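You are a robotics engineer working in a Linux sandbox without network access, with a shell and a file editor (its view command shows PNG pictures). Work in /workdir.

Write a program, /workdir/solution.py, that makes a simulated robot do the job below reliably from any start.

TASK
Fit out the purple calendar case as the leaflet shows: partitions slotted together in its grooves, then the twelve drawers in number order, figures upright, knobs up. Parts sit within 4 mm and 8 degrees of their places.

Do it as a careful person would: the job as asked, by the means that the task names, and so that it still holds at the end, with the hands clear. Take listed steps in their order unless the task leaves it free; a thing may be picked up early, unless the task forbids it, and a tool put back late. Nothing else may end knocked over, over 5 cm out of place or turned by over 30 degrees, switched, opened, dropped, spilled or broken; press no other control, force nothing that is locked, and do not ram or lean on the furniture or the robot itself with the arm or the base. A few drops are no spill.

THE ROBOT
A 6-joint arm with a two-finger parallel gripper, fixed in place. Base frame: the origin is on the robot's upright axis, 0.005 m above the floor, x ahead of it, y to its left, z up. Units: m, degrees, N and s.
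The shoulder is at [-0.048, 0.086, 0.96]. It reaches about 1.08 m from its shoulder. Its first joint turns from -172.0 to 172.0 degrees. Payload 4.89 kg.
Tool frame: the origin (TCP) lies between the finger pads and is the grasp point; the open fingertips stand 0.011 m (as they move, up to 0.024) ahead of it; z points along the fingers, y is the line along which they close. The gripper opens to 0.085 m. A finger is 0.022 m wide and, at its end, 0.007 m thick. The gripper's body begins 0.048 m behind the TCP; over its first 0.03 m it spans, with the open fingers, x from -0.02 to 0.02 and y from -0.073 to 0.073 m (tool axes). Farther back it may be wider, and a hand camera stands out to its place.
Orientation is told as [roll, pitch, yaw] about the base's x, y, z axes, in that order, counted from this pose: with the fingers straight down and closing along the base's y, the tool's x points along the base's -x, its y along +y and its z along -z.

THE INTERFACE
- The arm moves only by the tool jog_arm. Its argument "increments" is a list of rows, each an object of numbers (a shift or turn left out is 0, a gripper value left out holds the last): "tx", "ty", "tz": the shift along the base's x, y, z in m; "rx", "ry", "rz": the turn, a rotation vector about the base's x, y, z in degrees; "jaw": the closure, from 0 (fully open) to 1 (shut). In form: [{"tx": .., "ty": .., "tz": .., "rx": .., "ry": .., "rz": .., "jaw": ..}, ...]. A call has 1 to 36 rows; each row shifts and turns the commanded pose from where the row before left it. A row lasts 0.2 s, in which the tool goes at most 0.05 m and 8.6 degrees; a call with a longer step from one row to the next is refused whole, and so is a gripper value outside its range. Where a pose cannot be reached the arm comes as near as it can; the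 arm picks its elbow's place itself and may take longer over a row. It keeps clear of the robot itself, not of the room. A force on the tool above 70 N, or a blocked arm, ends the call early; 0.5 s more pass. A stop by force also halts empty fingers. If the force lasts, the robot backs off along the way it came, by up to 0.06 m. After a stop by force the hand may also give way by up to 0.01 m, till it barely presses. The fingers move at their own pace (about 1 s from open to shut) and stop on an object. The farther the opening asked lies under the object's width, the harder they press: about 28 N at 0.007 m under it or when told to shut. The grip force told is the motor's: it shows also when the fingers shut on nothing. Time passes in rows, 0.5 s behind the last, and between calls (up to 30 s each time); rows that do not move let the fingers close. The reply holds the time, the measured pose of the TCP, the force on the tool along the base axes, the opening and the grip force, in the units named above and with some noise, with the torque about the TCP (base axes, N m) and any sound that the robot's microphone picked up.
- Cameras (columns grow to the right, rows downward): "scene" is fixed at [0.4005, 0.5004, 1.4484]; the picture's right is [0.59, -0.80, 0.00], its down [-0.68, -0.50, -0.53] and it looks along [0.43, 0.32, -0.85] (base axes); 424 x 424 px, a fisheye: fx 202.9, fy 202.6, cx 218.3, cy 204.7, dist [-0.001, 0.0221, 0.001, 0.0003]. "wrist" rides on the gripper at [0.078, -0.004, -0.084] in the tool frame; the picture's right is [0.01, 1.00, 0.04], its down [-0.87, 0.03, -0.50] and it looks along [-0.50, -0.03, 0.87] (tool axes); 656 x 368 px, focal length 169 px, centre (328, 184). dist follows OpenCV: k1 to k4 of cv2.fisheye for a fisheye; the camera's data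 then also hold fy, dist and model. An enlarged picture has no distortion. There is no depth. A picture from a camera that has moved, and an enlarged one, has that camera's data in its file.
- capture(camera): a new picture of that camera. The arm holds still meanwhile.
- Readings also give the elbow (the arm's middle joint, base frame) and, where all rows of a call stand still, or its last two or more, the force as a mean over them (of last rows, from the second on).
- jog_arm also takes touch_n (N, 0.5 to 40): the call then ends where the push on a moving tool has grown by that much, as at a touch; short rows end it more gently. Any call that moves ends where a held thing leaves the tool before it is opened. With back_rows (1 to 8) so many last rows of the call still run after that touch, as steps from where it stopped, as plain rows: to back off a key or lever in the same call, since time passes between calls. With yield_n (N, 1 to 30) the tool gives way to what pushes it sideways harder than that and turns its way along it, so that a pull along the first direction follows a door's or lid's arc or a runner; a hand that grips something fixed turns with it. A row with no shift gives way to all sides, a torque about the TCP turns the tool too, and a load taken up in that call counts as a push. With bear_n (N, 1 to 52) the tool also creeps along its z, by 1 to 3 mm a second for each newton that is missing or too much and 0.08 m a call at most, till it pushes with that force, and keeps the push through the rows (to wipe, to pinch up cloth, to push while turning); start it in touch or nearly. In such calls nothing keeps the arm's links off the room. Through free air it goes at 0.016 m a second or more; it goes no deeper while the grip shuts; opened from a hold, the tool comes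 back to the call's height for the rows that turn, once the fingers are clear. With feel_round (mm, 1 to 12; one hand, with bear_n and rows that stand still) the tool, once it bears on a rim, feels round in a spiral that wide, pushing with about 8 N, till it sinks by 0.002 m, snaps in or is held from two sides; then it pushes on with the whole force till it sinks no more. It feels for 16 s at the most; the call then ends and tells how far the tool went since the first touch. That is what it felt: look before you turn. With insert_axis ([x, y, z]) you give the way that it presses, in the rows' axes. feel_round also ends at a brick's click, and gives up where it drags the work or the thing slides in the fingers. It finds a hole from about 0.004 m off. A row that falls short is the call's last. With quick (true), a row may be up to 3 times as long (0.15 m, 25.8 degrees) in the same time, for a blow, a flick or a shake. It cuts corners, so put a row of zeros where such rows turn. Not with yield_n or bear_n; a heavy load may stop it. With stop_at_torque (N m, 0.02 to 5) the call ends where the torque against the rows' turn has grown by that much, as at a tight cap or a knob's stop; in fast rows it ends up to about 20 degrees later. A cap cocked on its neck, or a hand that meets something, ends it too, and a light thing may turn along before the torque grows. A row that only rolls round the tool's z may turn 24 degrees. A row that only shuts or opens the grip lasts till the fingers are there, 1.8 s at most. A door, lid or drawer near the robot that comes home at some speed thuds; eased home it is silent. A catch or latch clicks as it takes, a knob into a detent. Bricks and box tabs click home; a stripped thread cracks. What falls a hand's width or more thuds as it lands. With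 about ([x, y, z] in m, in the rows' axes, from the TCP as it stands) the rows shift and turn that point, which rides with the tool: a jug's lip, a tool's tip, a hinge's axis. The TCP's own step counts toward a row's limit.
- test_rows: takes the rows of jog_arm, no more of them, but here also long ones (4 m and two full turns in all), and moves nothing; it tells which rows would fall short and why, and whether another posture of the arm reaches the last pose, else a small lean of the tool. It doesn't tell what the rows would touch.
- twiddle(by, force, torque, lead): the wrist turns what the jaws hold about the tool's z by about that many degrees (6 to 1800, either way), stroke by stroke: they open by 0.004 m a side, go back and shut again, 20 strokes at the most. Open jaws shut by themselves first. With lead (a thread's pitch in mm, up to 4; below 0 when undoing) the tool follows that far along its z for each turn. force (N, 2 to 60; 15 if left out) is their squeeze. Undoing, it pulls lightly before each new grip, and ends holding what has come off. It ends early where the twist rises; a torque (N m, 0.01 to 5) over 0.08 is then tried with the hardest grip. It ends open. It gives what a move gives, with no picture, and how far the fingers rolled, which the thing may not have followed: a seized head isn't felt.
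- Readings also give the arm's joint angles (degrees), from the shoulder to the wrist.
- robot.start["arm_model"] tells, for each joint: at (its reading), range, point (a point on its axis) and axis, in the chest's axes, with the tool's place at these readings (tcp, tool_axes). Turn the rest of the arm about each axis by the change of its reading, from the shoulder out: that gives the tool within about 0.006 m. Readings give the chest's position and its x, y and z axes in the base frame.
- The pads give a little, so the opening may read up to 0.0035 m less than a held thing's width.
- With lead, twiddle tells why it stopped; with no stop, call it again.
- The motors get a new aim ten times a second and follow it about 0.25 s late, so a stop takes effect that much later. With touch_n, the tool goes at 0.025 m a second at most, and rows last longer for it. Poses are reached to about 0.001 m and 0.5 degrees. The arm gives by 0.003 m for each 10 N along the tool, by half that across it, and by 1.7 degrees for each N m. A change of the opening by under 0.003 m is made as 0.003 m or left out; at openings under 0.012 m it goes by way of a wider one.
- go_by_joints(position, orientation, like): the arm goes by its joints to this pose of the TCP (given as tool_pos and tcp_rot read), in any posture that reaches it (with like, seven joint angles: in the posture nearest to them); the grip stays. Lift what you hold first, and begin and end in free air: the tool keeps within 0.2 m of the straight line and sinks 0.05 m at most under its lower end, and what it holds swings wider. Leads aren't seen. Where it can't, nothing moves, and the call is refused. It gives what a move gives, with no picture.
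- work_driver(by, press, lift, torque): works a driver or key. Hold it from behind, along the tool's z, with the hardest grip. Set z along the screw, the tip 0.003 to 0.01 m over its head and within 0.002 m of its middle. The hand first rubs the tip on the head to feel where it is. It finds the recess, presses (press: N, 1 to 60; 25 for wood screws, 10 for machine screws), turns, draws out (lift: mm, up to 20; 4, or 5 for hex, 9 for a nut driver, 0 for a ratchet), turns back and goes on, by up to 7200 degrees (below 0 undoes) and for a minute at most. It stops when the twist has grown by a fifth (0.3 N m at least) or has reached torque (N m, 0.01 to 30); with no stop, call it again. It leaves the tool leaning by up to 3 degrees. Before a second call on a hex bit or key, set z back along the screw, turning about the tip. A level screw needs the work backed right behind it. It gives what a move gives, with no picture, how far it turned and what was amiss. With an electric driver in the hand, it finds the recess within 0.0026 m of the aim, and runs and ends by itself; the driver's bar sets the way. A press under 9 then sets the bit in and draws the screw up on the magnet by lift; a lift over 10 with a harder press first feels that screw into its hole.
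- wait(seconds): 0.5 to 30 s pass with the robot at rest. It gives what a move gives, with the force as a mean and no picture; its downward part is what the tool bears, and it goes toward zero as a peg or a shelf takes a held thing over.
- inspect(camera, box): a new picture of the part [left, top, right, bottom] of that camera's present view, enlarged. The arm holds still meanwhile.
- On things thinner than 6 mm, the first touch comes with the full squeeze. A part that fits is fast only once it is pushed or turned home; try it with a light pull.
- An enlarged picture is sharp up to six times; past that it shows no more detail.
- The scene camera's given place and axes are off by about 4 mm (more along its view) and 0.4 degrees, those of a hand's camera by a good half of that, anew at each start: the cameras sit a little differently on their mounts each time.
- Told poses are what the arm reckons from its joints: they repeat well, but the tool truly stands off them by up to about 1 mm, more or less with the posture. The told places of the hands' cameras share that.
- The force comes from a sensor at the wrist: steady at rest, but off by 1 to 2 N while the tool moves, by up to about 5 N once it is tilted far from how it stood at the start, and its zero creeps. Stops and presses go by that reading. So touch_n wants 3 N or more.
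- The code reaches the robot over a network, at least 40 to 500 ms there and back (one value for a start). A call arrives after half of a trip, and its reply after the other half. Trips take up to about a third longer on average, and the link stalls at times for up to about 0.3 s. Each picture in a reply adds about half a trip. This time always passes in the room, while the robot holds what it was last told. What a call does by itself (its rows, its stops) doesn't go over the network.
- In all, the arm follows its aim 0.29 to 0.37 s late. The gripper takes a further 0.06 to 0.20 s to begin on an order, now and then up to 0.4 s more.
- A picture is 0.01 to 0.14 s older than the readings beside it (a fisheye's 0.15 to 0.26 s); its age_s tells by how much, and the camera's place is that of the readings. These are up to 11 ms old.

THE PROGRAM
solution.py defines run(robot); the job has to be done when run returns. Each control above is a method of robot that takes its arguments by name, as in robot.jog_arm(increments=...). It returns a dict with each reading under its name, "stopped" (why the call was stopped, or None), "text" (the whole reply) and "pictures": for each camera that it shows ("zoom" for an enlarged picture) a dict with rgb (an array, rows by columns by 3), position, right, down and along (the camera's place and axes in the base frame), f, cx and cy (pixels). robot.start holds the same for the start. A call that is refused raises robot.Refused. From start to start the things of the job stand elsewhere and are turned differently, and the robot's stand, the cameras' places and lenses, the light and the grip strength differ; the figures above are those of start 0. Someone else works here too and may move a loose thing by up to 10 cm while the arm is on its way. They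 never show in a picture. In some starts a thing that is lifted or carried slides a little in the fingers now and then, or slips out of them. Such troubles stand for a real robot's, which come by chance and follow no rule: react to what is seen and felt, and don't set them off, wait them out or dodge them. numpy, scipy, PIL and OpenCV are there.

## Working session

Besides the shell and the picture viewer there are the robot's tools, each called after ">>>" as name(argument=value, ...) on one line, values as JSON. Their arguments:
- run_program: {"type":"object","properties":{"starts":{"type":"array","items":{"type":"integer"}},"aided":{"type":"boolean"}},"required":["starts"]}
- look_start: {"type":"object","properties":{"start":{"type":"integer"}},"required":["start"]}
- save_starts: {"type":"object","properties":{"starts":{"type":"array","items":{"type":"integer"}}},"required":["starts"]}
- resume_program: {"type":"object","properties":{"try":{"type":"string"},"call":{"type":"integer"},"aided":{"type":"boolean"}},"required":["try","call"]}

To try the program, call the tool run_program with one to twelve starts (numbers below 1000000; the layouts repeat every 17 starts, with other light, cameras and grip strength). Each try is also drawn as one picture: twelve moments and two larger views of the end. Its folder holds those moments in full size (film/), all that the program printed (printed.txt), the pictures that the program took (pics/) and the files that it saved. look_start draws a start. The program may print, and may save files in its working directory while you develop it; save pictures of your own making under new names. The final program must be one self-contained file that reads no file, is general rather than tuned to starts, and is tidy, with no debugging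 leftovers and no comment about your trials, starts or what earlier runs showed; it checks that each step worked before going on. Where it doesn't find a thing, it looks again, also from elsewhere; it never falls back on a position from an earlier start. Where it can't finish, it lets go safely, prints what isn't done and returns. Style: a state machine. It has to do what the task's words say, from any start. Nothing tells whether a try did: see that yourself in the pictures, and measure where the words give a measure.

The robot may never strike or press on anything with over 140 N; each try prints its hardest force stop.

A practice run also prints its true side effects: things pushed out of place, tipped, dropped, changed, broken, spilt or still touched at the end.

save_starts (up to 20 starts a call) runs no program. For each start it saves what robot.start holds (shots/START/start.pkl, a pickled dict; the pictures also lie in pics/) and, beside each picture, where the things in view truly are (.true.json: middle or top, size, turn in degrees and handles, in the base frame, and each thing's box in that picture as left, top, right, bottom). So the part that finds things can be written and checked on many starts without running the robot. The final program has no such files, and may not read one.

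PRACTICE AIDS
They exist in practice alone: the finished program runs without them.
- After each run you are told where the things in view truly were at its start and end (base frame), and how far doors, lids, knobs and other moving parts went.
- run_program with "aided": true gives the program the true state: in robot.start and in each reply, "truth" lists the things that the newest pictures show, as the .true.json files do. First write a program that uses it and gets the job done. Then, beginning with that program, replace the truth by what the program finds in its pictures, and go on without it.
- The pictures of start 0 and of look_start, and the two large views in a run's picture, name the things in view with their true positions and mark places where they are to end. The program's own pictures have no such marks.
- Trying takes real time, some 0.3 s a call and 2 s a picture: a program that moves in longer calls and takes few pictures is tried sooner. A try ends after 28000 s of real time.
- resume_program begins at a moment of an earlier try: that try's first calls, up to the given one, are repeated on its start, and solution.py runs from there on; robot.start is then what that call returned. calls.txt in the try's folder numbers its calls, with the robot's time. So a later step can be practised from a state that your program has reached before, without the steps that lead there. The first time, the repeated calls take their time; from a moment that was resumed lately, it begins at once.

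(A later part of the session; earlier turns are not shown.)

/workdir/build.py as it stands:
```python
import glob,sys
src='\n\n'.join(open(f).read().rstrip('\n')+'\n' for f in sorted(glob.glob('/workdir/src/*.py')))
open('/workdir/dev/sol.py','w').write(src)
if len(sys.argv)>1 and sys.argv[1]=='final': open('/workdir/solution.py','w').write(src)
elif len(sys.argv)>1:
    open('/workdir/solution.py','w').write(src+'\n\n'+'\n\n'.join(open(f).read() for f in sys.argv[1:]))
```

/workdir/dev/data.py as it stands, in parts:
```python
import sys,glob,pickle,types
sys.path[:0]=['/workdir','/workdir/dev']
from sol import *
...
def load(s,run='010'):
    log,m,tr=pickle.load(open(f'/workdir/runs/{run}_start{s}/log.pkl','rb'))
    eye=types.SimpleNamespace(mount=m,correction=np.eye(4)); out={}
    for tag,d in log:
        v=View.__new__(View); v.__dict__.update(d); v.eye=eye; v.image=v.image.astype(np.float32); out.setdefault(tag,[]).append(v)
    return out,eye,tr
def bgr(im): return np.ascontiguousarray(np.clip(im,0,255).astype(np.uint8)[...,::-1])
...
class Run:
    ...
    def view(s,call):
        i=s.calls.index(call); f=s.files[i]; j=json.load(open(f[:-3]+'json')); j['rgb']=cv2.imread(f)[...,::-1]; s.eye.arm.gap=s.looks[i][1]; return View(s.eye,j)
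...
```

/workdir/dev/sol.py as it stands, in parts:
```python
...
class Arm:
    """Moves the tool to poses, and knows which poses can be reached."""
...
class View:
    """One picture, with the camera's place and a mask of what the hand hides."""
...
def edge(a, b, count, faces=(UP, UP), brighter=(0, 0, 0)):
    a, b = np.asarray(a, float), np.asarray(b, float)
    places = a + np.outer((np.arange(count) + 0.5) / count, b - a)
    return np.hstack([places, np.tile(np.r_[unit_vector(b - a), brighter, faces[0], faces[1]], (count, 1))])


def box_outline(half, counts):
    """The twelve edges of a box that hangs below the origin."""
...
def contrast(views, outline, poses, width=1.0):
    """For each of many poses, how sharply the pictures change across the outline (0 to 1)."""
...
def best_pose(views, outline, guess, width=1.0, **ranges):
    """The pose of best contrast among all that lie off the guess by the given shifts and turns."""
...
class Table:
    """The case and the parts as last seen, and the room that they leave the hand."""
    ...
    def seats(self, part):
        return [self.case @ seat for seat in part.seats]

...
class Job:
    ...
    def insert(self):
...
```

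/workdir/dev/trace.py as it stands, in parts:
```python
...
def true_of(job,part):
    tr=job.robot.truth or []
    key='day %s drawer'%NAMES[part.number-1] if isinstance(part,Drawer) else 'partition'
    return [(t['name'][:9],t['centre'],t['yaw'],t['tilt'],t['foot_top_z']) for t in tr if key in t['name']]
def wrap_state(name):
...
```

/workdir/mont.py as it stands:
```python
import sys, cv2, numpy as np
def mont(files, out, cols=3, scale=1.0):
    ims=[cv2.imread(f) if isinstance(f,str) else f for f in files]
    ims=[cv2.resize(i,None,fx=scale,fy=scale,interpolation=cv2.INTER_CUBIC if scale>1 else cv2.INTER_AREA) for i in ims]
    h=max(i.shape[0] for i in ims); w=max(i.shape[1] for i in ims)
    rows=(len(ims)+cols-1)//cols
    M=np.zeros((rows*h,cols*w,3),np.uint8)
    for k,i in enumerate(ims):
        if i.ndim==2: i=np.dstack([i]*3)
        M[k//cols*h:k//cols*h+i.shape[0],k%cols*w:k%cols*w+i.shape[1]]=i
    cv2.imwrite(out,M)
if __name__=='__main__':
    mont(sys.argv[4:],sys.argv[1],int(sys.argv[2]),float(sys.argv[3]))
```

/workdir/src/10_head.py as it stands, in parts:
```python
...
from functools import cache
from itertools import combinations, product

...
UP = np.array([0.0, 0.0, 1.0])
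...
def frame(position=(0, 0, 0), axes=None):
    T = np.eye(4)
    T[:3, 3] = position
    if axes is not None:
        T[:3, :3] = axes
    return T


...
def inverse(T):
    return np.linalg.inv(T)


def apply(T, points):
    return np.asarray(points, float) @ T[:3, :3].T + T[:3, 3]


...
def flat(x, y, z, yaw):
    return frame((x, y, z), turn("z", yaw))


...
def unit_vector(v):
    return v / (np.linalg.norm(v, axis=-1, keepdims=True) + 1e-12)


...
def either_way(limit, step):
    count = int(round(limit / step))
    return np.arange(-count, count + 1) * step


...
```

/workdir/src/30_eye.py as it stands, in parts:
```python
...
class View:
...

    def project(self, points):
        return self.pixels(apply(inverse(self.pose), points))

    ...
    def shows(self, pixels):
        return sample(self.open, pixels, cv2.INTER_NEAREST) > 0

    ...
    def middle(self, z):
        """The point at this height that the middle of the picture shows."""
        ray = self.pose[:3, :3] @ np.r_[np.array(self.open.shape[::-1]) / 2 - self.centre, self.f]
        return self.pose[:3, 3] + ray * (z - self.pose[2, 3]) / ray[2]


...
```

>>> run_program(starts=[210,211,212,213,214,216,217,218,219,223], aided=true)

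```text
start 210: the program ran to its end; ended at 821 s after 438 calls; force stops 0; side effects: none; picture: runs/014_start210/film.png
truly, at the start (base frame, m): purple calendar case middle [0.604, 0.265, 0.77], turned -69.0 degrees; long partition middle [0.447, 0.551, 0.774], turned -104.0 degrees; long partition middle [0.495, 0.539, 0.774], turned -104.0 degrees; short partition middle [0.542, 0.528, 0.774], turned 76.0 degrees; short partition middle [0.589, 0.517, 0.774], turned 76.0 degrees; short partition middle [0.636, 0.505, 0.774], turned 76.0 degrees; day one drawer middle [0.501, -0.041, 0.775], turned -170.0 degrees; day two drawer middle [0.869, -0.013, 0.775], turned -35.0 degrees; day three drawer middle [0.524, -0.153, 0.775], turned 170.0 degrees; day four drawer middle [0.644, -0.038, 0.775], turned 9.0 degrees; day five drawer middle [0.779, 0.372, 0.775], turned 177.0 degrees; day six drawer middle [0.774, -0.103, 0.775], turned 31.0 degrees; day seven drawer middle [0.489, 0.1, 0.775], turned 108.0 degrees; day eight drawer middle [0.663, -0.2, 0.775], turned -131.0 degrees; day nine drawer middle [0.789, 0.08, 0.775], turned 75.0 degrees; day ten drawer middle [0.473, 0.225, 0.775], turned 27.0 degrees
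truly, at the end (base frame, m): purple calendar case middle [0.604, 0.265, 0.77], turned -69.0 degrees; long partition middle [0.63, 0.275, 0.772], turned 111.0 degrees; long partition middle [0.578, 0.255, 0.772], turned 111.0 degrees; short partition middle [0.624, 0.213, 0.772], turned 21.0 degrees; short partition middle [0.604, 0.265, 0.772], turned 21.0 degrees; short partition middle [0.585, 0.316, 0.772], turned 21.0 degrees; day one drawer middle [0.626, 0.361, 0.779], turned -69.0 degrees; day two drawer middle [0.646, 0.31, 0.779], turned -69.0 degrees; day three drawer middle [0.665, 0.258, 0.779], turned -69.0 degrees; day four drawer middle [0.71, 0.116, 0.775], turned 24.0 degrees; day five drawer middle [0.741, 0.389, 0.769], turned -130.0 degrees; day six drawer middle [0.613, 0.2, 0.826], turned 7.0 degrees; day seven drawer middle [0.467, 0.121, 0.769], turned 22.0 degrees; day eight drawer middle [0.657, -0.204, 0.769], turned -117.0 degrees; day nine drawer middle [0.67, 0.19, 0.827], turned 16.0 degrees; day ten drawer middle [0.424, 0.259, 0.769], turned 179.0 degrees

start 211: the program ran to its end; ended at 821 s after 432 calls; force stops 0; side effects: none; picture: runs/014_start211/film.png
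truly, at the start (base frame, m): purple calendar case middle [0.744, 0.237, 0.768], turned -98.0 degrees; long partition middle [0.708, 0.518, 0.771], turned -97.0 degrees; long partition middle [0.747, 0.496, 0.771], turned -97.0 degrees; short partition middle [0.791, 0.495, 0.771], turned 83.0 degrees; short partition middle [0.833, 0.489, 0.771], turned 83.0 degrees; short partition middle [0.875, 0.484, 0.771], turned 83.0 degrees; day one drawer middle [0.924, 0.319, 0.772], turned -9.0 degrees; day two drawer middle [0.933, 0.058, 0.772], turned 175.0 degrees; day three drawer middle [0.707, 0.024, 0.772], turned 48.0 degrees; day four drawer middle [0.63, -0.055, 0.772], turned -56.0 degrees; day five drawer middle [0.84, -0.101, 0.772], turned -156.0 degrees; day six drawer middle [0.707, -0.26, 0.772], turned -136.0 degrees; day seven drawer middle [0.578, 0.257, 0.772], turned 179.0 degrees; day eight drawer middle [0.879, 0.168, 0.772], turned 60.0 degrees; day nine drawer middle [0.85, 0.054, 0.772], turned -137.0 degrees; day ten drawer middle [0.977, -0.073, 0.772], turned 179.0 degrees
truly, at the end (base frame, m): purple calendar case middle [0.744, 0.238, 0.768], turned -98.0 degrees; long partition middle [0.768, 0.234, 0.769], turned -98.0 degrees; long partition middle [0.721, 0.241, 0.769], turned -98.0 degrees; short partition middle [0.738, 0.19, 0.769], turned -8.0 degrees; short partition middle [0.744, 0.238, 0.769], turned -8.0 degrees; short partition middle [0.751, 0.285, 0.769], turned 172.0 degrees; day one drawer middle [0.802, 0.303, 0.776], turned -98.0 degrees; day two drawer middle [0.848, 0.242, 0.767], turned -21.0 degrees; day three drawer middle [0.674, 0.068, 0.767], turned 98.0 degrees; day four drawer middle [0.671, -0.049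, 0.772], turned -30.0 degrees; day five drawer middle [0.763, 0.058, 0.767], turned -115.0 degrees; day six drawer middle [0.686, -0.201, 0.767], turned -145.0 degrees; day seven drawer middle [0.638, 0.228, 0.772], turned -176.0 degrees; day eight drawer middle [0.857, 0.189, 0.772], turned 74.0 degrees; day nine drawer middle [0.708, 0.32, 0.802], turned 172.0 degrees; day ten drawer middle [0.712, 0.254, 0.817], turned -95.0 degrees

start 212: the program ran to its end; ended at 296 s after 157 calls; force stops 0; side effects: none; picture: runs/014_start212/film.png
truly, at the start (base frame, m): purple calendar case middle [0.753, 0.232, 0.756], turned -171.0 degrees; long partition middle [0.624, 0.469, 0.76], turned -113.0 degrees; long partition middle [0.655, 0.432, 0.76], turned -113.0 degrees; short partition middle [0.704, 0.436, 0.76], turned 67.0 degrees; short partition middle [0.744, 0.419, 0.76], turned 67.0 degrees; short partition middle [0.784, 0.403, 0.76], turned 67.0 degrees; day one drawer middle [0.812, 0.058, 0.761], turned 52.0 degrees; day two drawer middle [0.534, -0.1, 0.761], turned 173.0 degrees; day three drawer middle [0.785, -0.138, 0.761], turned 53.0 degrees; day four drawer middle [0.833, -0.009, 0.761], turned 102.0 degrees; day five drawer middle [0.731, 0.029, 0.761], turned -93.0 degrees; day six drawer middle [0.734, -0.081, 0.761], turned -140.0 degrees; day seven drawer middle [0.62, -0.085, 0.761], turned 113.0 degrees; day eight drawer middle [0.606, 0.013, 0.761], turned -90.0 degrees; day nine drawer middle [0.521, 0.121, 0.761], turned 93.0 degrees; day ten drawer middle [0.659, -0.179, 0.761], turned 36.0 degrees
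truly, at the end (base frame, m): purple calendar case middle [0.753, 0.231, 0.756], turned -171.0 degrees; long partition middle [0.734, 0.257, 0.781], turned -155.0 degrees; long partition middle [0.75, 0.255, 0.758], turned -171.0 degrees; short partition middle [0.693, 0.412, 0.751], turned 34.0 degrees; short partition middle [0.745, 0.399, 0.773], turned 51.0 degrees; short partition middle [0.817, 0.395, 0.745], turned 67.0 degrees; day one drawer middle [0.812, 0.058, 0.761], turned 52.0 degrees; day two drawer middle [0.534, -0.1, 0.761], turned 173.0 degrees; day three drawer middle [0.785, -0.138, 0.761], turned 53.0 degrees; day four drawer middle [0.833, -0.009, 0.761], turned 102.0 degrees; day five drawer middle [0.731, 0.029, 0.761], turned -93.0 degrees; day six drawer middle [0.734, -0.081, 0.761], turned -140.0 degrees; day seven drawer middle [0.62, -0.085, 0.761], turned 113.0 degrees; day eight drawer middle [0.606, 0.013, 0.761], turned -90.0 degrees; day nine drawer middle [0.521, 0.121, 0.761], turned 93.0 degrees; day ten drawer middle [0.659, -0.179, 0.761], turned 36.0 degrees

start 213: the program ran to its end; ended at 925 s after 452 calls; force stops 0; side effects: none; picture: runs/014_start213/film.png
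truly, at the start (base frame, m): purple calendar case middle [0.697, 0.069, 0.753], turned -112.0 degrees; long partition middle [0.696, 0.409, 0.757], turned -123.0 degrees; long partition middle [0.732, 0.387, 0.757], turned -123.0 degrees; short partition middle [0.771, 0.37, 0.757], turned 57.0 degrees; short partition middle [0.807, 0.347, 0.757], turned 57.0 degrees; short partition middle [0.842, 0.324, 0.757], turned 57.0 degrees; day one drawer middle [0.819, 0.028, 0.758], turned 21.0 degrees; day two drawer middle [0.535, -0.341, 0.758], turned -13.0 degrees; day three drawer middle [0.499, -0.172, 0.758], turned -50.0 degrees; day four drawer middle [0.53, -0.037, 0.758], turned -161.0 degrees; day five drawer middle [0.738, -0.142, 0.758], turned -151.0 degrees; day six drawer middle [0.705, -0.208, 0.758], turned 135.0 degrees; day seven drawer middle [0.59, -0.218, 0.758], turned -141.0 degrees; day eight drawer middle [0.657, -0.384, 0.758], turned 137.0 degrees; day nine drawer middle [0.563, 0.068, 0.758], turned 71.0 degrees; day ten drawer middle [0.756, -0.386, 0.758], turned 176.0 degrees
truly, at the end (base frame, m): purple calendar case middle [0.698, 0.068, 0.753], turned -112.0 degrees; long partition middle [0.72, 0.059, 0.755], turned -112.0 degrees; long partition middle [0.676, 0.077, 0.755], turned -112.0 degrees; short partition middle [0.68, 0.024, 0.755], turned -22.0 degrees; short partition middle [0.698, 0.068, 0.755], turned -22.0 degrees; short partition middle [0.716, 0.113, 0.755], turned -22.0 degrees; day one drawer middle [0.83, 0.06, 0.758], turned 10.0 degrees; day two drawer middle [0.714, -0.257, 0.752], turned -32.0 degrees; day three drawer middle [0.612, -0.03, 0.752], turned -125.0 degrees; day four drawer middle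 [0.71, -0.013, 0.789], turned -112.0 degrees; day five drawer middle [0.779, -0.124, 0.752], turned -89.0 degrees; day six drawer middle [0.732, -0.076, 0.758], turned 174.0 degrees; day seven drawer middle [0.648, -0.208, 0.752], turned 169.0 degrees; day eight drawer middle [0.621, -0.258, 0.756], turned 47.0 degrees; day nine drawer middle [0.567, 0.145, 0.752], turned 134.0 degrees; day ten drawer middle [0.772, -0.349, 0.758], turned 154.0 degrees

start 214: the program ran to its end; ended at 317 s after 159 calls; force stops 0; side effects: none; picture: runs/014_start214/film.png
truly, at the start (base frame, m): purple calendar case middle [0.693, 0.275, 0.772], turned 118.0 degrees; long partition middle [0.574, 0.601, 0.776], turned -110.0 degrees; long partition middle [0.616, 0.587, 0.776], turned -110.0 degrees; short partition middle [0.657, 0.572, 0.776], turned 70.0 degrees; short partition middle [0.698, 0.558, 0.776], turned 70.0 degrees; short partition middle [0.739, 0.543, 0.776], turned 70.0 degrees; day one drawer middle [0.749, 0.104, 0.777], turned -158.0 degrees; day two drawer middle [0.773, -0.074, 0.777], turned 77.0 degrees; day three drawer middle [0.991, -0.044, 0.777], turned 58.0 degrees; day four drawer middle [0.876, 0.284, 0.777], turned -118.0 degrees; day five drawer middle [0.914, 0.07, 0.777], turned 25.0 degrees; day six drawer middle [0.844, 0.182, 0.777], turned 92.0 degrees; day seven drawer middle [0.849, -0.012, 0.777], turned 91.0 degrees; day eight drawer middle [0.687, 0.02, 0.777], turned 69.0 degrees; day nine drawer middle [0.671, -0.086, 0.777], turned 179.0 degrees; day ten drawer middle [0.76, -0.152, 0.777], turned 47.0 degrees
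truly, at the end (base frame, m): purple calendar case middle [0.693, 0.275, 0.772], turned 118.0 degrees; long partition middle [0.671, 0.263, 0.774], turned 118.0 degrees; long partition middle [0.715, 0.287, 0.774], turned 118.0 degrees; short partition middle [0.651, 0.418, 0.75], turned 21.0 degrees; short partition middle [0.718, 0.411, 0.77], turned 18.0 degrees; short partition middle [0.767, 0.512, 0.761], turned 69.0 degrees; day one drawer middle [0.749, 0.104, 0.777], turned -158.0 degrees; day two drawer middle [0.773, -0.074, 0.777], turned 77.0 degrees; day three drawer middle [0.991, -0.044, 0.777], turned 58.0 degrees; day four drawer middle [0.876, 0.284, 0.777], turned -118.0 degrees; day five drawer middle [0.914, 0.07, 0.777], turned 25.0 degrees; day six drawer middle [0.844, 0.182, 0.777], turned 92.0 degrees; day seven drawer middle [0.849, -0.012, 0.777], turned 91.0 degrees; day eight drawer middle [0.687, 0.02, 0.777], turned 69.0 degrees; day nine drawer middle [0.671, -0.086, 0.777], turned 179.0 degrees; day ten drawer middle [0.76, -0.152, 0.777], turned 47.0 degrees

start 216: the program ran to its end; ended at 979 s after 458 calls; force stops 0; side effects: none; picture: runs/014_start216/film.png
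truly, at the start (base frame, m): purple calendar case middle [0.696, 0.103, 0.767], turned -104.0 degrees; long partition middle [0.623, 0.355, 0.771], turned -67.0 degrees; long partition middle [0.665, 0.373, 0.771], turned -67.0 degrees; short partition middle [0.708, 0.391, 0.771], turned -68.0 degrees; short partition middle [0.75, 0.409, 0.771], turned 113.0 degrees; short partition middle [0.792, 0.427, 0.771], turned 113.0 degrees; day one drawer middle [0.513, -0.106, 0.772], turned 93.0 degrees; day two drawer middle [0.554, -0.015, 0.772], turned 125.0 degrees; day three drawer middle [0.819, -0.201, 0.772], turned -16.0 degrees; day four drawer middle [0.675, -0.252, 0.772], turned 10.0 degrees; day five drawer middle [0.981, -0.213, 0.772], turned -120.0 degrees; day six drawer middle [0.575, -0.238, 0.772], turned -49.0 degrees; day seven drawer middle [0.556, 0.12, 0.772], turned -51.0 degrees; day eight drawer middle [0.517, -0.282, 0.772], turned -33.0 degrees; day nine drawer middle [0.671, -0.375, 0.772], turned 77.0 degrees; day ten drawer middle [0.715, -0.13, 0.772], turned 109.0 degrees
truly, at the end (base frame, m): purple calendar case middle [0.696, 0.103, 0.767], turned -104.0 degrees; long partition middle [0.721, 0.097, 0.769], turned 76.0 degrees; long partition middle [0.671, 0.109, 0.769], turned 76.0 degrees; short partition middle [0.683, 0.052, 0.769], turned -14.0 degrees; short partition middle [0.696, 0.103, 0.769], turned 166.0 degrees; short partition middle [0.709, 0.154, 0.769], turned 166.0 degrees; day one drawer middle [0.765, 0.166, 0.776], turned -103.0 degrees; day two drawer middle [0.753, 0.116, 0.776], turned -104.0 degrees; day three drawer middle [0.741, 0.065, 0.776], turned -104.0 degrees; day four drawer middle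 [0.729, 0.015, 0.776], turned -104.0 degrees; day five drawer middle [0.874, -0.041, 0.772], turned -95.0 degrees; day six drawer middle [0.642, -0.249, 0.766], turned -9.0 degrees; day seven drawer middle [0.638, 0.091, 0.805], turned -104.0 degrees; day eight drawer middle [0.587, -0.196, 0.772], turned -42.0 degrees; day nine drawer middle [0.657, -0.191, 0.772], turned 136.0 degrees; day ten drawer middle [0.673, -0.108, 0.772], turned 159.0 degrees

start 217: the program ran to its end; ended at 828 s after 476 calls; force stops 0; side effects: none; picture: runs/014_start217/film.png
truly, at the start (base frame, m): purple calendar case middle [0.722, 0.314, 0.772], turned -81.0 degrees; long partition middle [0.596, 0.611, 0.776], turned -89.0 degrees; long partition middle [0.641, 0.612, 0.776], turned -89.0 degrees; short partition middle [0.686, 0.613, 0.776], turned 91.0 degrees; short partition middle [0.73, 0.614, 0.776], turned 91.0 degrees; short partition middle [0.775, 0.615, 0.776], turned -89.0 degrees; day one drawer middle [0.658, 0.007, 0.777], turned 66.0 degrees; day two drawer middle [0.59, 0.312, 0.777], turned -179.0 degrees; day three drawer middle [0.838, -0.052, 0.777], turned 126.0 degrees; day four drawer middle [0.565, -0.143, 0.777], turned 89.0 degrees; day five drawer middle [0.926, 0.116, 0.777], turned -114.0 degrees; day six drawer middle [0.827, 0.056, 0.777], turned -136.0 degrees; day seven drawer middle [0.587, 0.06, 0.777], turned -30.0 degrees; day eight drawer middle [0.803, 0.131, 0.777], turned -35.0 degrees; day nine drawer middle [0.715, 0.142, 0.777], turned -115.0 degrees; day ten drawer middle [0.949, -0.047, 0.777], turned -1.0 degrees
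truly, at the end (base frame, m): purple calendar case middle [0.722, 0.314, 0.772], turned -82.0 degrees; long partition middle [0.747, 0.317, 0.774], turned -82.0 degrees; long partition middle [0.697, 0.31, 0.774], turned -82.0 degrees; short partition middle [0.73, 0.263, 0.774], turned -172.0 degrees; short partition middle [0.722, 0.314, 0.774], turned -172.0 degrees; short partition middle [0.715, 0.363, 0.774], turned 8.0 degrees; day one drawer middle [0.762, 0.396, 0.781], turned -82.0 degrees; day two drawer middle [0.769, 0.346, 0.781], turned -82.0 degrees; day three drawer middle [0.737, 0.057, 0.771], turned -144.0 degrees; day four drawer middle [0.67, 0.071, 0.777], turned -3.0 degrees; day five drawer middle [0.91, 0.167, 0.777], turned -97.0 degrees; day six drawer middle [0.736, 0.314, 0.825], turned -99.0 degrees; day seven drawer middle [0.664, 0.149, 0.777], turned -39.0 degrees; day eight drawer middle [0.762, 0.218, 0.825], turned -77.0 degrees; day nine drawer middle [0.687, 0.301, 0.824], turned -92.0 degrees; day ten drawer middle [0.868, 0.113, 0.777], turned -25.0 degrees

start 218: the program ran to its end; ended at 853 s after 476 calls; force stops 0; side effects: none; picture: runs/014_start218/film.png
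truly, at the start (base frame, m): purple calendar case middle [0.796, 0.25, 0.756], turned -104.0 degrees; long partition middle [0.682, 0.526, 0.759], turned -95.0 degrees; long partition middle [0.724, 0.522, 0.759], turned -95.0 degrees; short partition middle [0.767, 0.518, 0.759], turned 85.0 degrees; short partition middle [0.81, 0.514, 0.759], turned 85.0 degrees; short partition middle [0.853, 0.51, 0.759], turned 85.0 degrees; day one drawer middle [0.949, -0.047, 0.761], turned 10.0 degrees; day two drawer middle [0.601, -0.1, 0.761], turned 144.0 degrees; day three drawer middle [0.957, 0.15, 0.761], turned -57.0 degrees; day four drawer middle [0.882, -0.179, 0.761], turned 176.0 degrees; day five drawer middle [0.651, 0.105, 0.761], turned 82.0 degrees; day six drawer middle [0.667, 0.296, 0.761], turned -139.0 degrees; day seven drawer middle [0.628, 0.233, 0.761], turned -118.0 degrees; day eight drawer middle [0.964, -0.168, 0.761], turned 88.0 degrees; day nine drawer middle [0.649, -0.135, 0.761], turned 52.0 degrees; day ten drawer middle [0.795, 0.033, 0.761], turned 103.0 degrees
truly, at the end (base frame, m): purple calendar case middle [0.798, 0.249, 0.756], turned -104.0 degrees; long partition middle [0.821, 0.243, 0.757], turned -104.0 degrees; long partition middle [0.774, 0.255, 0.757], turned -104.0 degrees; short partition middle [0.798, 0.249, 0.757], turned -14.0 degrees; short partition middle [0.809, 0.297, 0.757], turned 166.0 degrees; short partition middle [0.786, 0.202, 0.757], turned 166.0 degrees; day one drawer middle [0.863, 0.307, 0.764], turned -104.0 degrees; day two drawer middle [0.618, -0.105, 0.761], turned 137.0 degrees; day three drawer middle [0.972, 0.172, 0.761], turned -68.0 degrees; day four drawer middle [0.861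, -0.024, 0.761], turned -149.0 degrees; day five drawer middle [0.645, 0.156, 0.761], turned 148.0 degrees; day six drawer middle [0.795, 0.267, 0.8], turned -95.0 degrees; day seven drawer middle [0.748, 0.236, 0.802], turned -110.0 degrees; day eight drawer middle [0.888, -0.135, 0.755], turned 146.0 degrees; day nine drawer middle [0.696, 0.013, 0.761], turned 67.0 degrees; day ten drawer middle [0.743, 0.081, 0.761], turned -171.0 degrees

start 219: the program ran to its end; ended at 324 s after 164 calls; force stops 0; side effects: none; picture: runs/014_start219/film.png
truly, at the start (base frame, m): purple calendar case middle [0.683, 0.182, 0.768], turned -87.0 degrees; long partition middle [0.599, 0.451, 0.771], turned -107.0 degrees; long partition middle [0.639, 0.439, 0.771], turned -107.0 degrees; short partition middle [0.679, 0.421, 0.771], turned 73.0 degrees; short partition middle [0.719, 0.408, 0.771], turned 73.0 degrees; short partition middle [0.76, 0.396, 0.771], turned 73.0 degrees; day one drawer middle [0.621, -0.096, 0.772], turned 113.0 degrees; day two drawer middle [0.691, -0.166, 0.772], turned 97.0 degrees; day three drawer middle [0.798, -0.051, 0.772], turned -180.0 degrees; day four drawer middle [0.626, 0.017, 0.772], turned -126.0 degrees; day five drawer middle [0.867, 0.027, 0.772], turned 114.0 degrees; day six drawer middle [0.543, 0.129, 0.772], turned 121.0 degrees; day seven drawer middle [0.565, -0.153, 0.772], turned 99.0 degrees; day eight drawer middle [0.769, -0.243, 0.772], turned -11.0 degrees; day nine drawer middle [0.921, -0.021, 0.772], turned 100.0 degrees; day ten drawer middle [0.561, -0.034, 0.772], turned -55.0 degrees
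truly, at the end (base frame, m): purple calendar case middle [0.683, 0.182, 0.768], turned -87.0 degrees; long partition middle [0.707, 0.183, 0.769], turned 93.0 degrees; long partition middle [0.658, 0.18, 0.769], turned 93.0 degrees; short partition middle [0.69, 0.25, 0.794], turned 32.0 degrees; short partition middle [0.708, 0.254, 0.792], turned 31.0 degrees; short partition middle [0.751, 0.381, 0.784], turned 67.0 degrees; day one drawer middle [0.621, -0.096, 0.772], turned 113.0 degrees; day two drawer middle [0.691, -0.166, 0.772], turned 97.0 degrees; day three drawer middle [0.798, -0.051, 0.772], turned -180.0 degrees; day four drawer middle [0.626, 0.017, 0.772], turned -126.0 degrees; day five drawer middle [0.867, 0.027, 0.772], turned 114.0 degrees; day six drawer middle [0.543, 0.129, 0.772], turned 121.0 degrees; day seven drawer middle [0.565, -0.153, 0.772], turned 99.0 degrees; day eight drawer middle [0.769, -0.243, 0.772], turned -11.0 degrees; day nine drawer middle [0.921, -0.021, 0.772], turned 100.0 degrees; day ten drawer middle [0.561, -0.034, 0.772], turned -55.0 degrees

start 223: the program ran to its end; ended at 304 s after 148 calls; force stops 0; side effects: none; picture: runs/014_start223/film.png
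truly, at the start (base frame, m): purple calendar case middle [0.676, 0.22, 0.772], turned -174.0 degrees; long partition middle [0.563, 0.459, 0.776], turned -68.0 degrees; long partition middle [0.606, 0.477, 0.776], turned -68.0 degrees; short partition middle [0.649, 0.494, 0.776], turned 112.0 degrees; short partition middle [0.691, 0.511, 0.776], turned 112.0 degrees; short partition middle [0.734, 0.528, 0.776], turned 112.0 degrees; day one drawer middle [0.805, -0.096, 0.777], turned 99.0 degrees; day two drawer middle [0.653, -0.135, 0.777], turned 125.0 degrees; day three drawer middle [0.487, -0.179, 0.777], turned 141.0 degrees; day four drawer middle [0.587, 0.061, 0.777], turned -155.0 degrees; day five drawer middle [0.499, 0.192, 0.777], turned 148.0 degrees; day six drawer middle [0.577, -0.043, 0.777], turned -100.0 degrees; day seven drawer middle [0.56, -0.198, 0.777], turned -58.0 degrees; day eight drawer middle [0.497, 0.321, 0.777], turned -81.0 degrees; day nine drawer middle [0.473, -0.067, 0.777], turned -146.0 degrees; day ten drawer middle [0.474, 0.066, 0.777], turned -76.0 degrees
truly, at the end (base frame, m): purple calendar case middle [0.676, 0.22, 0.772], turned -174.0 degrees; long partition middle [0.621, 0.275, 0.798], turned -24.0 degrees; long partition middle [0.673, 0.246, 0.774], turned 6.0 degrees; short partition middle [0.62, 0.212, 0.811], turned 100.0 degrees; short partition middle [0.654, 0.284, 0.801], turned 97.0 degrees; short partition middle [0.758, 0.447, 0.766], turned 106.0 degrees; day one drawer middle [0.805, -0.096, 0.777], turned 99.0 degrees; day two drawer middle [0.653, -0.135, 0.777], turned 125.0 degrees; day three drawer middle [0.487, -0.179, 0.777], turned 141.0 degrees; day four drawer middle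 [0.587, 0.061, 0.777], turned -155.0 degrees; day five drawer middle [0.499, 0.192, 0.777], turned 148.0 degrees; day six drawer middle [0.577, -0.043, 0.777], turned -100.0 degrees; day seven drawer middle [0.56, -0.198, 0.777], turned -58.0 degrees; day eight drawer middle [0.497, 0.321, 0.777], turned -81.0 degrees; day nine drawer middle [0.473, -0.067, 0.777], turned -146.0 degrees; day ten drawer middle [0.474, 0.066, 0.777], turned -76.0 degrees
```

```bash
cd /workdir && cat > dev/drops.py <<'E'
import sys; sys.path.insert(0,'/workdir/dev')
from data import *
NAMES='one two three four five six seven eight nine ten eleven twelve'.split()
def samples(pat='014_*'):
    for d in sorted(glob.glob('/workdir/runs/'+pat)):
        L=pickle.load(open(d+'/log.pkl','rb')); eye=types.SimpleNamespace(mount=L['mount'],correction=L['correction'])
        arm=Arm(types.SimpleNamespace(start=L['start']))
        for e in L['log']:
            s=types.SimpleNamespace(**e); s.name=d[-3:]+':'+(str(s.i-4) if s.i>4 else 'p%d'%s.i); s.u=L['unit']; s.first=L['first']; vs=[]
            for w in e['views']:
                v=View.__new__(View); v.__dict__.update(w); v.eye=eye; v.image=v.image.astype(np.float32); vs.append(v)
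            s.views=vs; s.T=T=Table(arm,e['case'],L['unit'])
            for p,(pose,done) in zip(T.parts,e['parts']): p.pose,p.done=pose,done
            s.part=T.parts[s.i]
            s.true=[t for t in s.truth if (('day %s '%NAMES[s.i-5]) if s.i>4 else ('long' if s.i<2 else 'short')) in t['name']]
            yield s
E
cat > /tmp/a.py <<'E'
import sys; sys.path.insert(0,'/workdir/dev')
from drops import *
ims=[]; tl=[]
for s in samples():
    if s.i<5:
        im=bgr(s.views[4].image)[:,118:538].copy(); cv2.putText(im,s.name,(5,25),0,0.8,(0,0,255),2); ims.append(im)
    elif s.true: tl.append((s.name,s.true[0]['tilt'],round((s.true[0]['foot_top_z'][0]-s.T.z)*1000)))
mont(ims,'/tmp/a.png',4,0.85); print(tl)
E
python3 /tmp/a.py
```

```text
[('210:4', 0, 0), ('210:5', 90, 0), ('210:6', 6, 46), ('210:7', 90, 0), ('210:8', 90, 0), ('210:9', 1, 51), ('210:10', 90, 0), ('211:2', 90, 0), ('211:3', 90, 0), ('211:4', 0, 0), ('211:5', 155, -12), ('211:6', 90, 0), ('211:7', 0, 0), ('211:8', 0, 0), ('211:9', 1, 45), ('211:10', 0, 45), ('213:1', 0, 0), ('213:2', 90, 0), ('213:3', 90, 0), ('213:4', 36, 23), ('213:5', 90, 0), ('213:6', 0, 0), ('213:7', 90, 0), ('213:8', 114, -5), ('213:9', 90, 0), ('213:10', 0, 0), ('216:5', 0, -1), ('216:6', 90, 0), ('216:7', 57, 26), ('216:8', 0, -1), ('216:9', 0, -1), ('216:10', 0, -1), ('217:3', 90, 0), ('217:4', 0, 0), ('217:5', 0, 0), ('217:6', 1, 47), ('217:7', 0, 0), ('217:8', 0, 48), ('217:9', 0, 47), ('217:10', 0, 0), ('218:2', 0, 1), ('218:3', 0, 1), ('218:4', 0, 1), ('218:5', 0, 1), ('218:6', 45, 26), ('218:7', 31, 32), ('218:8', 90, 1), ('218:9', 0, 1), ('218:10', 0, 1)]
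```

View /tmp/a.png

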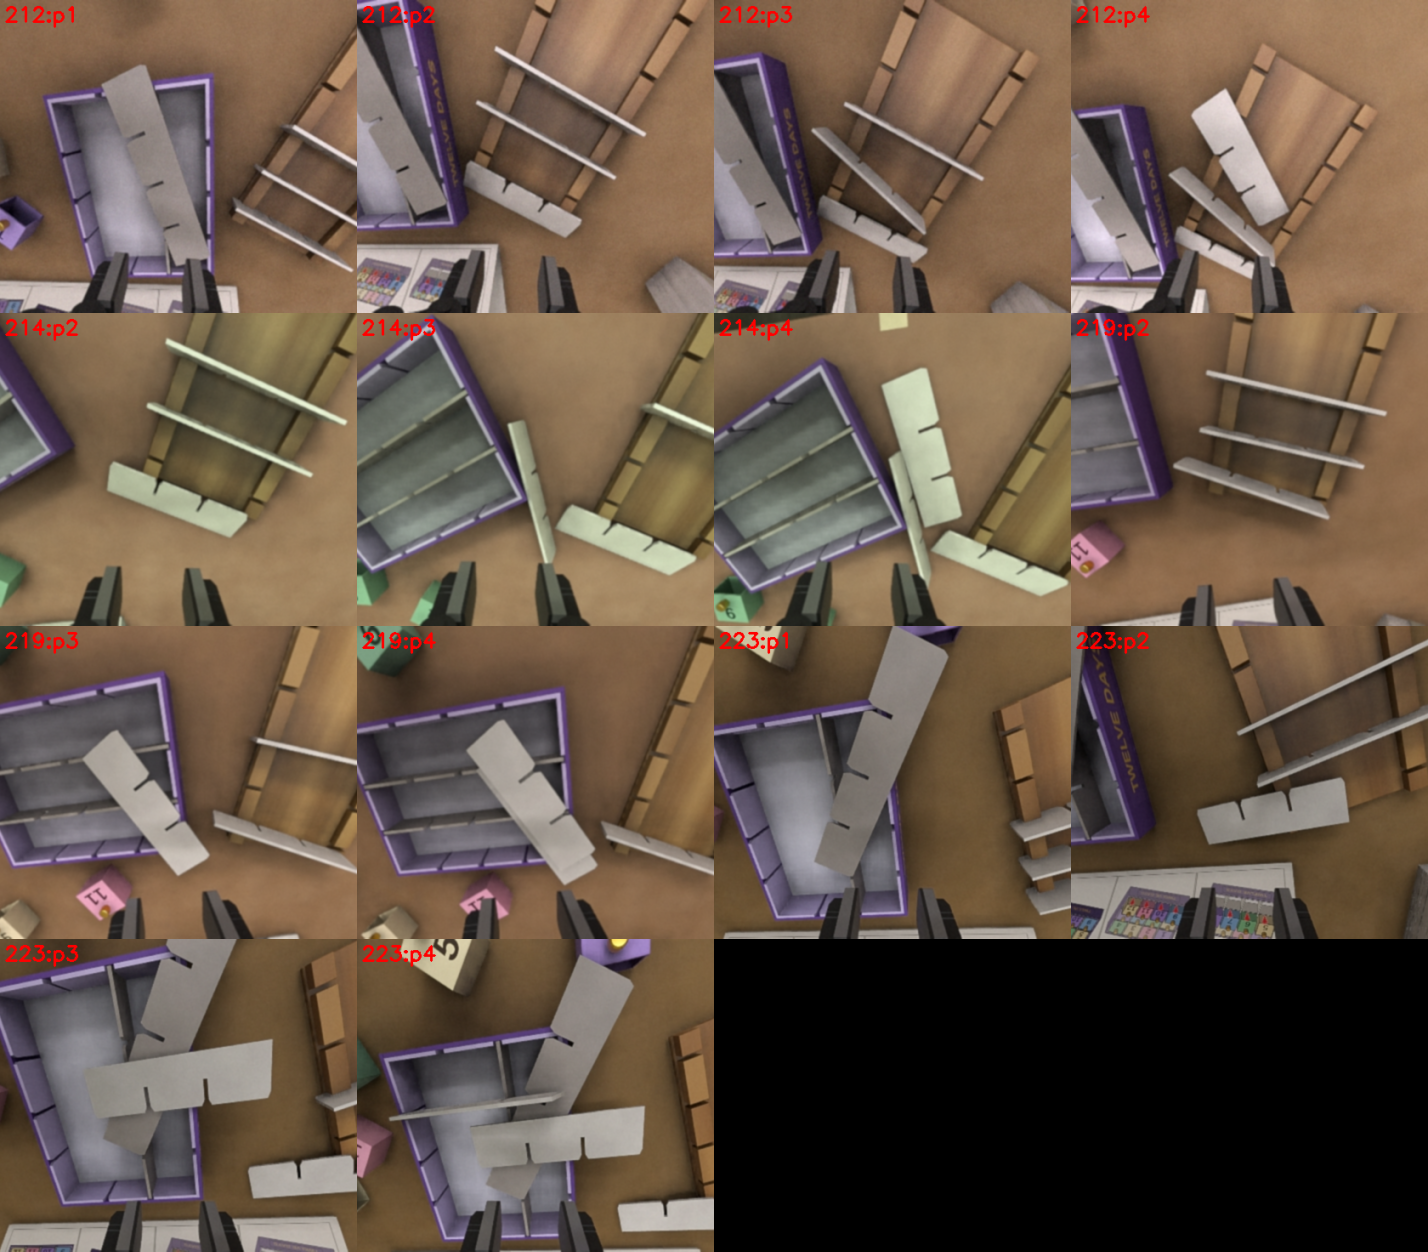

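```bash
cd /workdir && cat > src/55_lost.py <<'E'
# ---------------------------------------------------------------- finding a part in any pose

def straight_edges(view, least):
    """The picture's straight edges of at least this angle, as the rays to their two ends."""
    found = [np.zeros((0, 4))]
    for channel in np.moveaxis(np.log(view.image + 25) - np.log(25), 2, 0):
        lines = cv2.createLineSegmentDetector(quant=0.7).detect(np.uint8(channel * 105))[0]
        found += [] if lines is None else [lines[:, 0]]
    ends = np.vstack(found).reshape(-1, 2, 2)
    rays = view.rays(ends[view.shows(ends).any(1)])
    return rays[np.linalg.norm(rays[:, 0] - rays[:, 1], axis=1) > least]


def lines_in_room(views, longest):
    """Edges of one picture that meet edges of another, as their two ends in the room."""
    found, edges = [], [(view.pose[:3, 3], straight_edges(view, longest * 0.9 + 0.02)) for view in views]
    for (here, rays), (there, others) in permutations(edges, 2):
        own, planes = (unit_vector(np.cross(pair[:, 0], pair[:, 1])) for pair in (rays, others))
        i, j = np.nonzero(np.abs(own @ planes.T) < 0.97)
        ranges = (planes[j] @ (there - here))[:, None] / (np.einsum("nek,nk->ne", rays[i], planes[j]) + 1e-12)
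        ends = here + rays[i] * ranges[..., None]
        sides = others[j] - unit_vector(ends.mean(1) - there)[:, None]
        found.append(ends[(sides.prod(1).sum(1) < 0) & (np.linalg.norm(np.ptp(ends, axis=1), axis=1) < 1.1 * longest)])
    return np.vstack(found)


def frames_along(lines):
    frames = np.tile(np.eye(4), (len(lines), 1, 1))
    along = unit_vector(lines[:, 1] - lines[:, 0])
    across = unit_vector(np.cross(UP, along))
    frames[:, :3] = np.stack([along, across, np.cross(along, across), lines.mean(1)], -1)
    return frames


def sight_boxes(views, lines, size):
    """Poses of a box of this size that have an edge along one of the lines and lie well on the pictures."""
    frames, kept, half = frames_along(lines), [], size / 2
    line = edge(half * (-0.6, 0, 0), half * (0.6, 0, 0), 12, (UP, -UP))
    for i in np.argsort(-contrast(views, line, frames)):
        if len(kept) < 50 and all((np.abs(apply(T, lines[i])) > (size[0], 0.002, 0.002)).any() for T in kept):
            kept.append(inverse(frames[i]))
    found, hinge, outline = [], frame(half * (0, 1, 0)), box_outline(half, np.int32(size / 0.018 + 1))
    hinged = np.hstack([apply(hinge, outline[:, :3]), outline[:, 3:]])
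    for T, side in product(kept, (0, 180)):
        pose = best_pose(views, hinged, inverse(T) @ flat(0, 0, 0, side), 2.0, rx=np.arange(0, 360, 5),
                         x=either_way(0.3 * size[0] - 0.005, size[0] / 14)) @ hinge
        found.append(best_pose(views, outline, pose, 2.0, x=either_way(0.2 * size[0], 0.0015)))
    return found
E
python3 - <<'E'
def sub(f,a,b):
    s=open(f).read(); assert s.count(a)==1,(f,a,s.count(a)); open(f,'w').write(s.replace(a,b))
sub('src/10_head.py','combinations, product','combinations, permutations, product')
sub('src/30_eye.py','''    def project(self, points):''','''    def rays(self, pixels):
        return unit_vector((pixels - self.centre) @ self.pose[:3, :2].T + self.f * self.pose[:3, 2])

    def project(self, points):''')
sub('src/30_eye.py','ray = self.pose[:3, :3] @ np.r_[np.array(self.open.shape[::-1]) / 2 - self.centre, self.f]','ray = self.rays(np.array(self.open.shape[::-1]) / 2)')
E
cat > dev/ed.py <<'E'
def sub(f,a,b):
    f='/workdir/src/'+{'H':'10_head','A':'20_arm','E':'30_eye','F':'40_fit','S':'50_find','L':'55_lost','P':'60_parts','T':'70_table','J':'80_job'}[f]+'.py'
    s=open(f).read(); assert s.count(a)==1,(f,a,s.count(a)); open(f,'w').write(s.replace(a,b))
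E
python3 build.py; cat > /tmp/a.py <<'E'
import sys,time; sys.path.insert(0,'/workdir/dev')
from drops import *
out={}
for n,s in enumerate(samples()):
    if n%2!=int(sys.argv[1]): continue
    T,p=s.T,s.part; size=np.ptp(p.body,axis=0); t0=time.time()
    L=lines_in_room(s.views,size[0]); n0=len(L)
    L=L[(L[...,2].min(1)>T.z-0.003)&(L[...,2].max(1)<T.z+0.13)&(np.linalg.norm(L.mean(1)-s.centre,axis=1)<0.2)]; n1=len(L)
    boxes=[(T.case,w) for w in T.walls]+[(T.seats(q)[0] if q.done else q.pose,q.body) for q in T.parts if q is not p and q.pose is not None]
    for P,b in boxes:
        d=(np.abs(apply(inverse(P),L)-b.mean(0))-np.ptp(b,axis=0)/2).max((1,2)); L=L[d>0.003]
    t1=time.time(); F=sight_boxes(s.views,L,size); t2=time.time()
    o=box_outline(size/2,(14,14,14) if s.i>4 else (20,2,14)); sc=contrast(s.views,o,np.array(F),1.5); idx=np.argsort(-sc)
    d=[min([np.linalg.norm(apply(F[i],p.body.mean(0))-t['centre']) for t in s.true] or [9]) for i in idx]
    r=next((k for k in range(len(d)) if d[k]<0.011),None)
    print(s.name,n0,n1,len(L),'%.1f %.1f'%(t1-t0,t2-t1),'rank',r,sc[idx[0]].round(2),r is not None and sc[idx[r]].round(2),flush=True); out[s.name]=F
pickle.dump(out,open('/tmp/boxes%s.pkl'%sys.argv[1],'wb'))
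E
export OMP_NUM_THREADS=1 OPENBLAS_NUM_THREADS=1; (timeout 570 python3 /tmp/a.py 0 > /tmp/o0 2>&1 & timeout 570 python3 /tmp/a.py 1 > /tmp/o1 2>&1; wait); sort /tmp/o0 /tmp/o1
```

```text
210:10 28600 12757 10188 0.6 3.0 rank 0 0.77 0.77
210:11 47414 22569 16666 0.7 3.0 rank None 0.73 False
210:12 28965 13086 10421 0.6 3.0 rank None 0.75 False
210:4 25893 12198 9128 0.6 2.8 rank 0 0.75 0.75
210:5 53435 25883 17922 0.8 3.1 rank 0 0.76 0.76
210:6 24809 11833 8884 0.6 2.7 rank 5 0.75 0.7
210:7 24534 10831 8730 0.6 3.0 rank 0 0.77 0.77
210:8 1714 1004 765 0.2 2.6 rank 0 0.73 0.73
210:9 45236 21446 16309 0.7 3.1 rank 7 0.72 0.68
211:10 87638 46119 39021 1.2 4.1 rank 5 0.79 0.77
211:11 50198 24269 20790 0.8 3.3 rank None 0.82 False
211:12 13652 6812 6812 0.4 3.4 rank None 0.81 False
211:2 78036 31990 26190 1.1 3.2 rank 5 0.78 0.76
211:3 29370 14174 10912 0.6 3.0 rank 0 0.78 0.78
211:4 15258 6582 6148 0.4 2.9 rank 0 0.76 0.76
211:5 39423 17355 15165 0.8 3.0 rank 0 0.83 0.83
211:6 11613 5520 5169 0.3 3.0 rank 4 0.79 0.75
211:7 31255 15454 12573 0.6 3.1 rank 0 0.79 0.79
211:8 70585 26480 23113 1.1 3.4 rank 2 0.81 0.78
211:9 105047 54304 44727 1.4 4.0 rank 3 0.81 0.79
212:p1 1995 976 774 0.4 6.1 rank 0 0.75 0.75
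212:p2 6391 2643 2254 0.4 5.5 rank 0 0.81 0.81
212:p3 4534 2140 1679 0.3 4.9 rank 0 0.82 0.82
212:p4 3245 1443 1249 0.3 5.3 rank 0 0.85 0.85
213:1 87829 42677 35535 1.3 3.5 rank 0 0.76 0.76
213:10 9421 4395 4261 0.3 2.7 rank 11 0.75 0.73
213:11 36163 12509 11921 0.6 2.9 rank None 0.82 False
213:12 46686 25329 21779 0.7 3.1 rank None 0.78 False
213:2 14852 6619 5305 0.4 2.7 rank 5 0.76 0.73
213:3 33552 15921 12271 0.6 2.9 rank 0 0.78 0.78
213:4 75104 42146 33834 1.0 3.3 rank 1 0.76 0.75
213:5 81682 43988 36668 1.1 3.4 rank 6 0.75 0.72
213:6 62411 33364 28360 0.9 3.2 rank 9 0.77 0.75
213:7 16912 8111 7448 0.4 2.8 rank 9 0.77 0.75
213:8 14843 7551 7230 0.4 2.9 rank 13 0.79 0.73
213:9 46153 24939 20283 0.7 3.0 rank 0 0.77 0.77
214:p2 3198 1444 1054 0.3 4.8 rank 0 0.78 0.78
214:p3 6869 3370 2620 0.3 4.8 rank 0 0.81 0.81
214:p4 6952 3255 2599 0.3 4.7 rank 0 0.79 0.79
216:10 28260 13404 10960 0.5 2.9 rank 0 0.76 0.76
216:11 62777 30250 23506 0.8 3.1 rank None 0.77 False
216:5 39659 16704 14191 0.6 2.9 rank 3 0.77 0.76
216:6 11789 5829 4771 0.4 2.8 rank 2 0.76 0.73
216:7 55549 32328 24491 0.8 3.2 rank 0 0.73 0.73
216:8 12575 5865 5603 0.4 2.9 rank 0 0.77 0.77
216:9 13480 6967 6045 0.3 2.8 rank 1 0.75 0.74
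217:10 21170 8542 7917 0.5 3.0 rank 4 0.83 0.79
217:11 7914 4252 4252 0.3 3.0 rank None 0.79 False
217:12 66804 30231 25943 1.0 3.5 rank None 0.78 False
217:3 32356 14204 11254 0.6 3.0 rank 0 0.81 0.81
217:4 14268 7474 6018 0.4 2.8 rank 0 0.77 0.77
217:5 51978 17877 15791 0.8 3.0 rank 0 0.82 0.82
217:6 80622 41779 32570 1.0 3.3 rank 0 0.77 0.77
217:7 28298 14775 12524 0.5 2.9 rank 0 0.81 0.81
217:8 59596 27842 23753 0.9 3.2 rank 2 0.82 0.8
217:9 60127 32973 25899 0.8 3.2 rank 1 0.79 0.78
218:10 34313 16018 12596 0.7 3.0 rank 0 0.8 0.8
218:11 24190 11644 10015 0.5 2.9 rank None 0.79 False
218:12 24229 11127 10030 0.5 2.9 rank None 0.8 False
218:2 10837 5857 5314 0.3 2.9 rank 0 0.79 0.79
218:3 45941 19919 16683 0.7 3.0 rank 0 0.78 0.78
218:4 12608 5649 4224 0.3 2.7 rank 1 0.78 0.76
218:5 24360 12539 9553 0.5 2.8 rank 0 0.79 0.79
218:6 63890 32836 25335 0.9 3.1 rank 0 0.73 0.73
218:7 47319 25310 19719 0.7 3.1 rank 3 0.76 0.69
218:8 4363 1089 1021 0.2 2.8 rank 0 0.79 0.79
218:9 14746 7114 6506 0.4 2.9 rank 0 0.79 0.79
219:p2 5973 3020 2271 0.3 4.9 rank 0 0.76 0.76
219:p3 6554 3268 2516 0.3 4.9 rank 0 0.82 0.82
219:p4 7428 3559 2906 0.3 4.9 rank 0 0.76 0.76
223:p1 2125 752 575 0.4 6.1 rank 0 0.74 0.74
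223:p2 7058 3069 2548 0.3 5.0 rank 0 0.85 0.85
223:p3 7110 2800 2451 0.4 4.9 rank 0 0.84 0.84
223:p4 3933 1653 1319 0.3 5.0 rank 0 0.73 0.73
```

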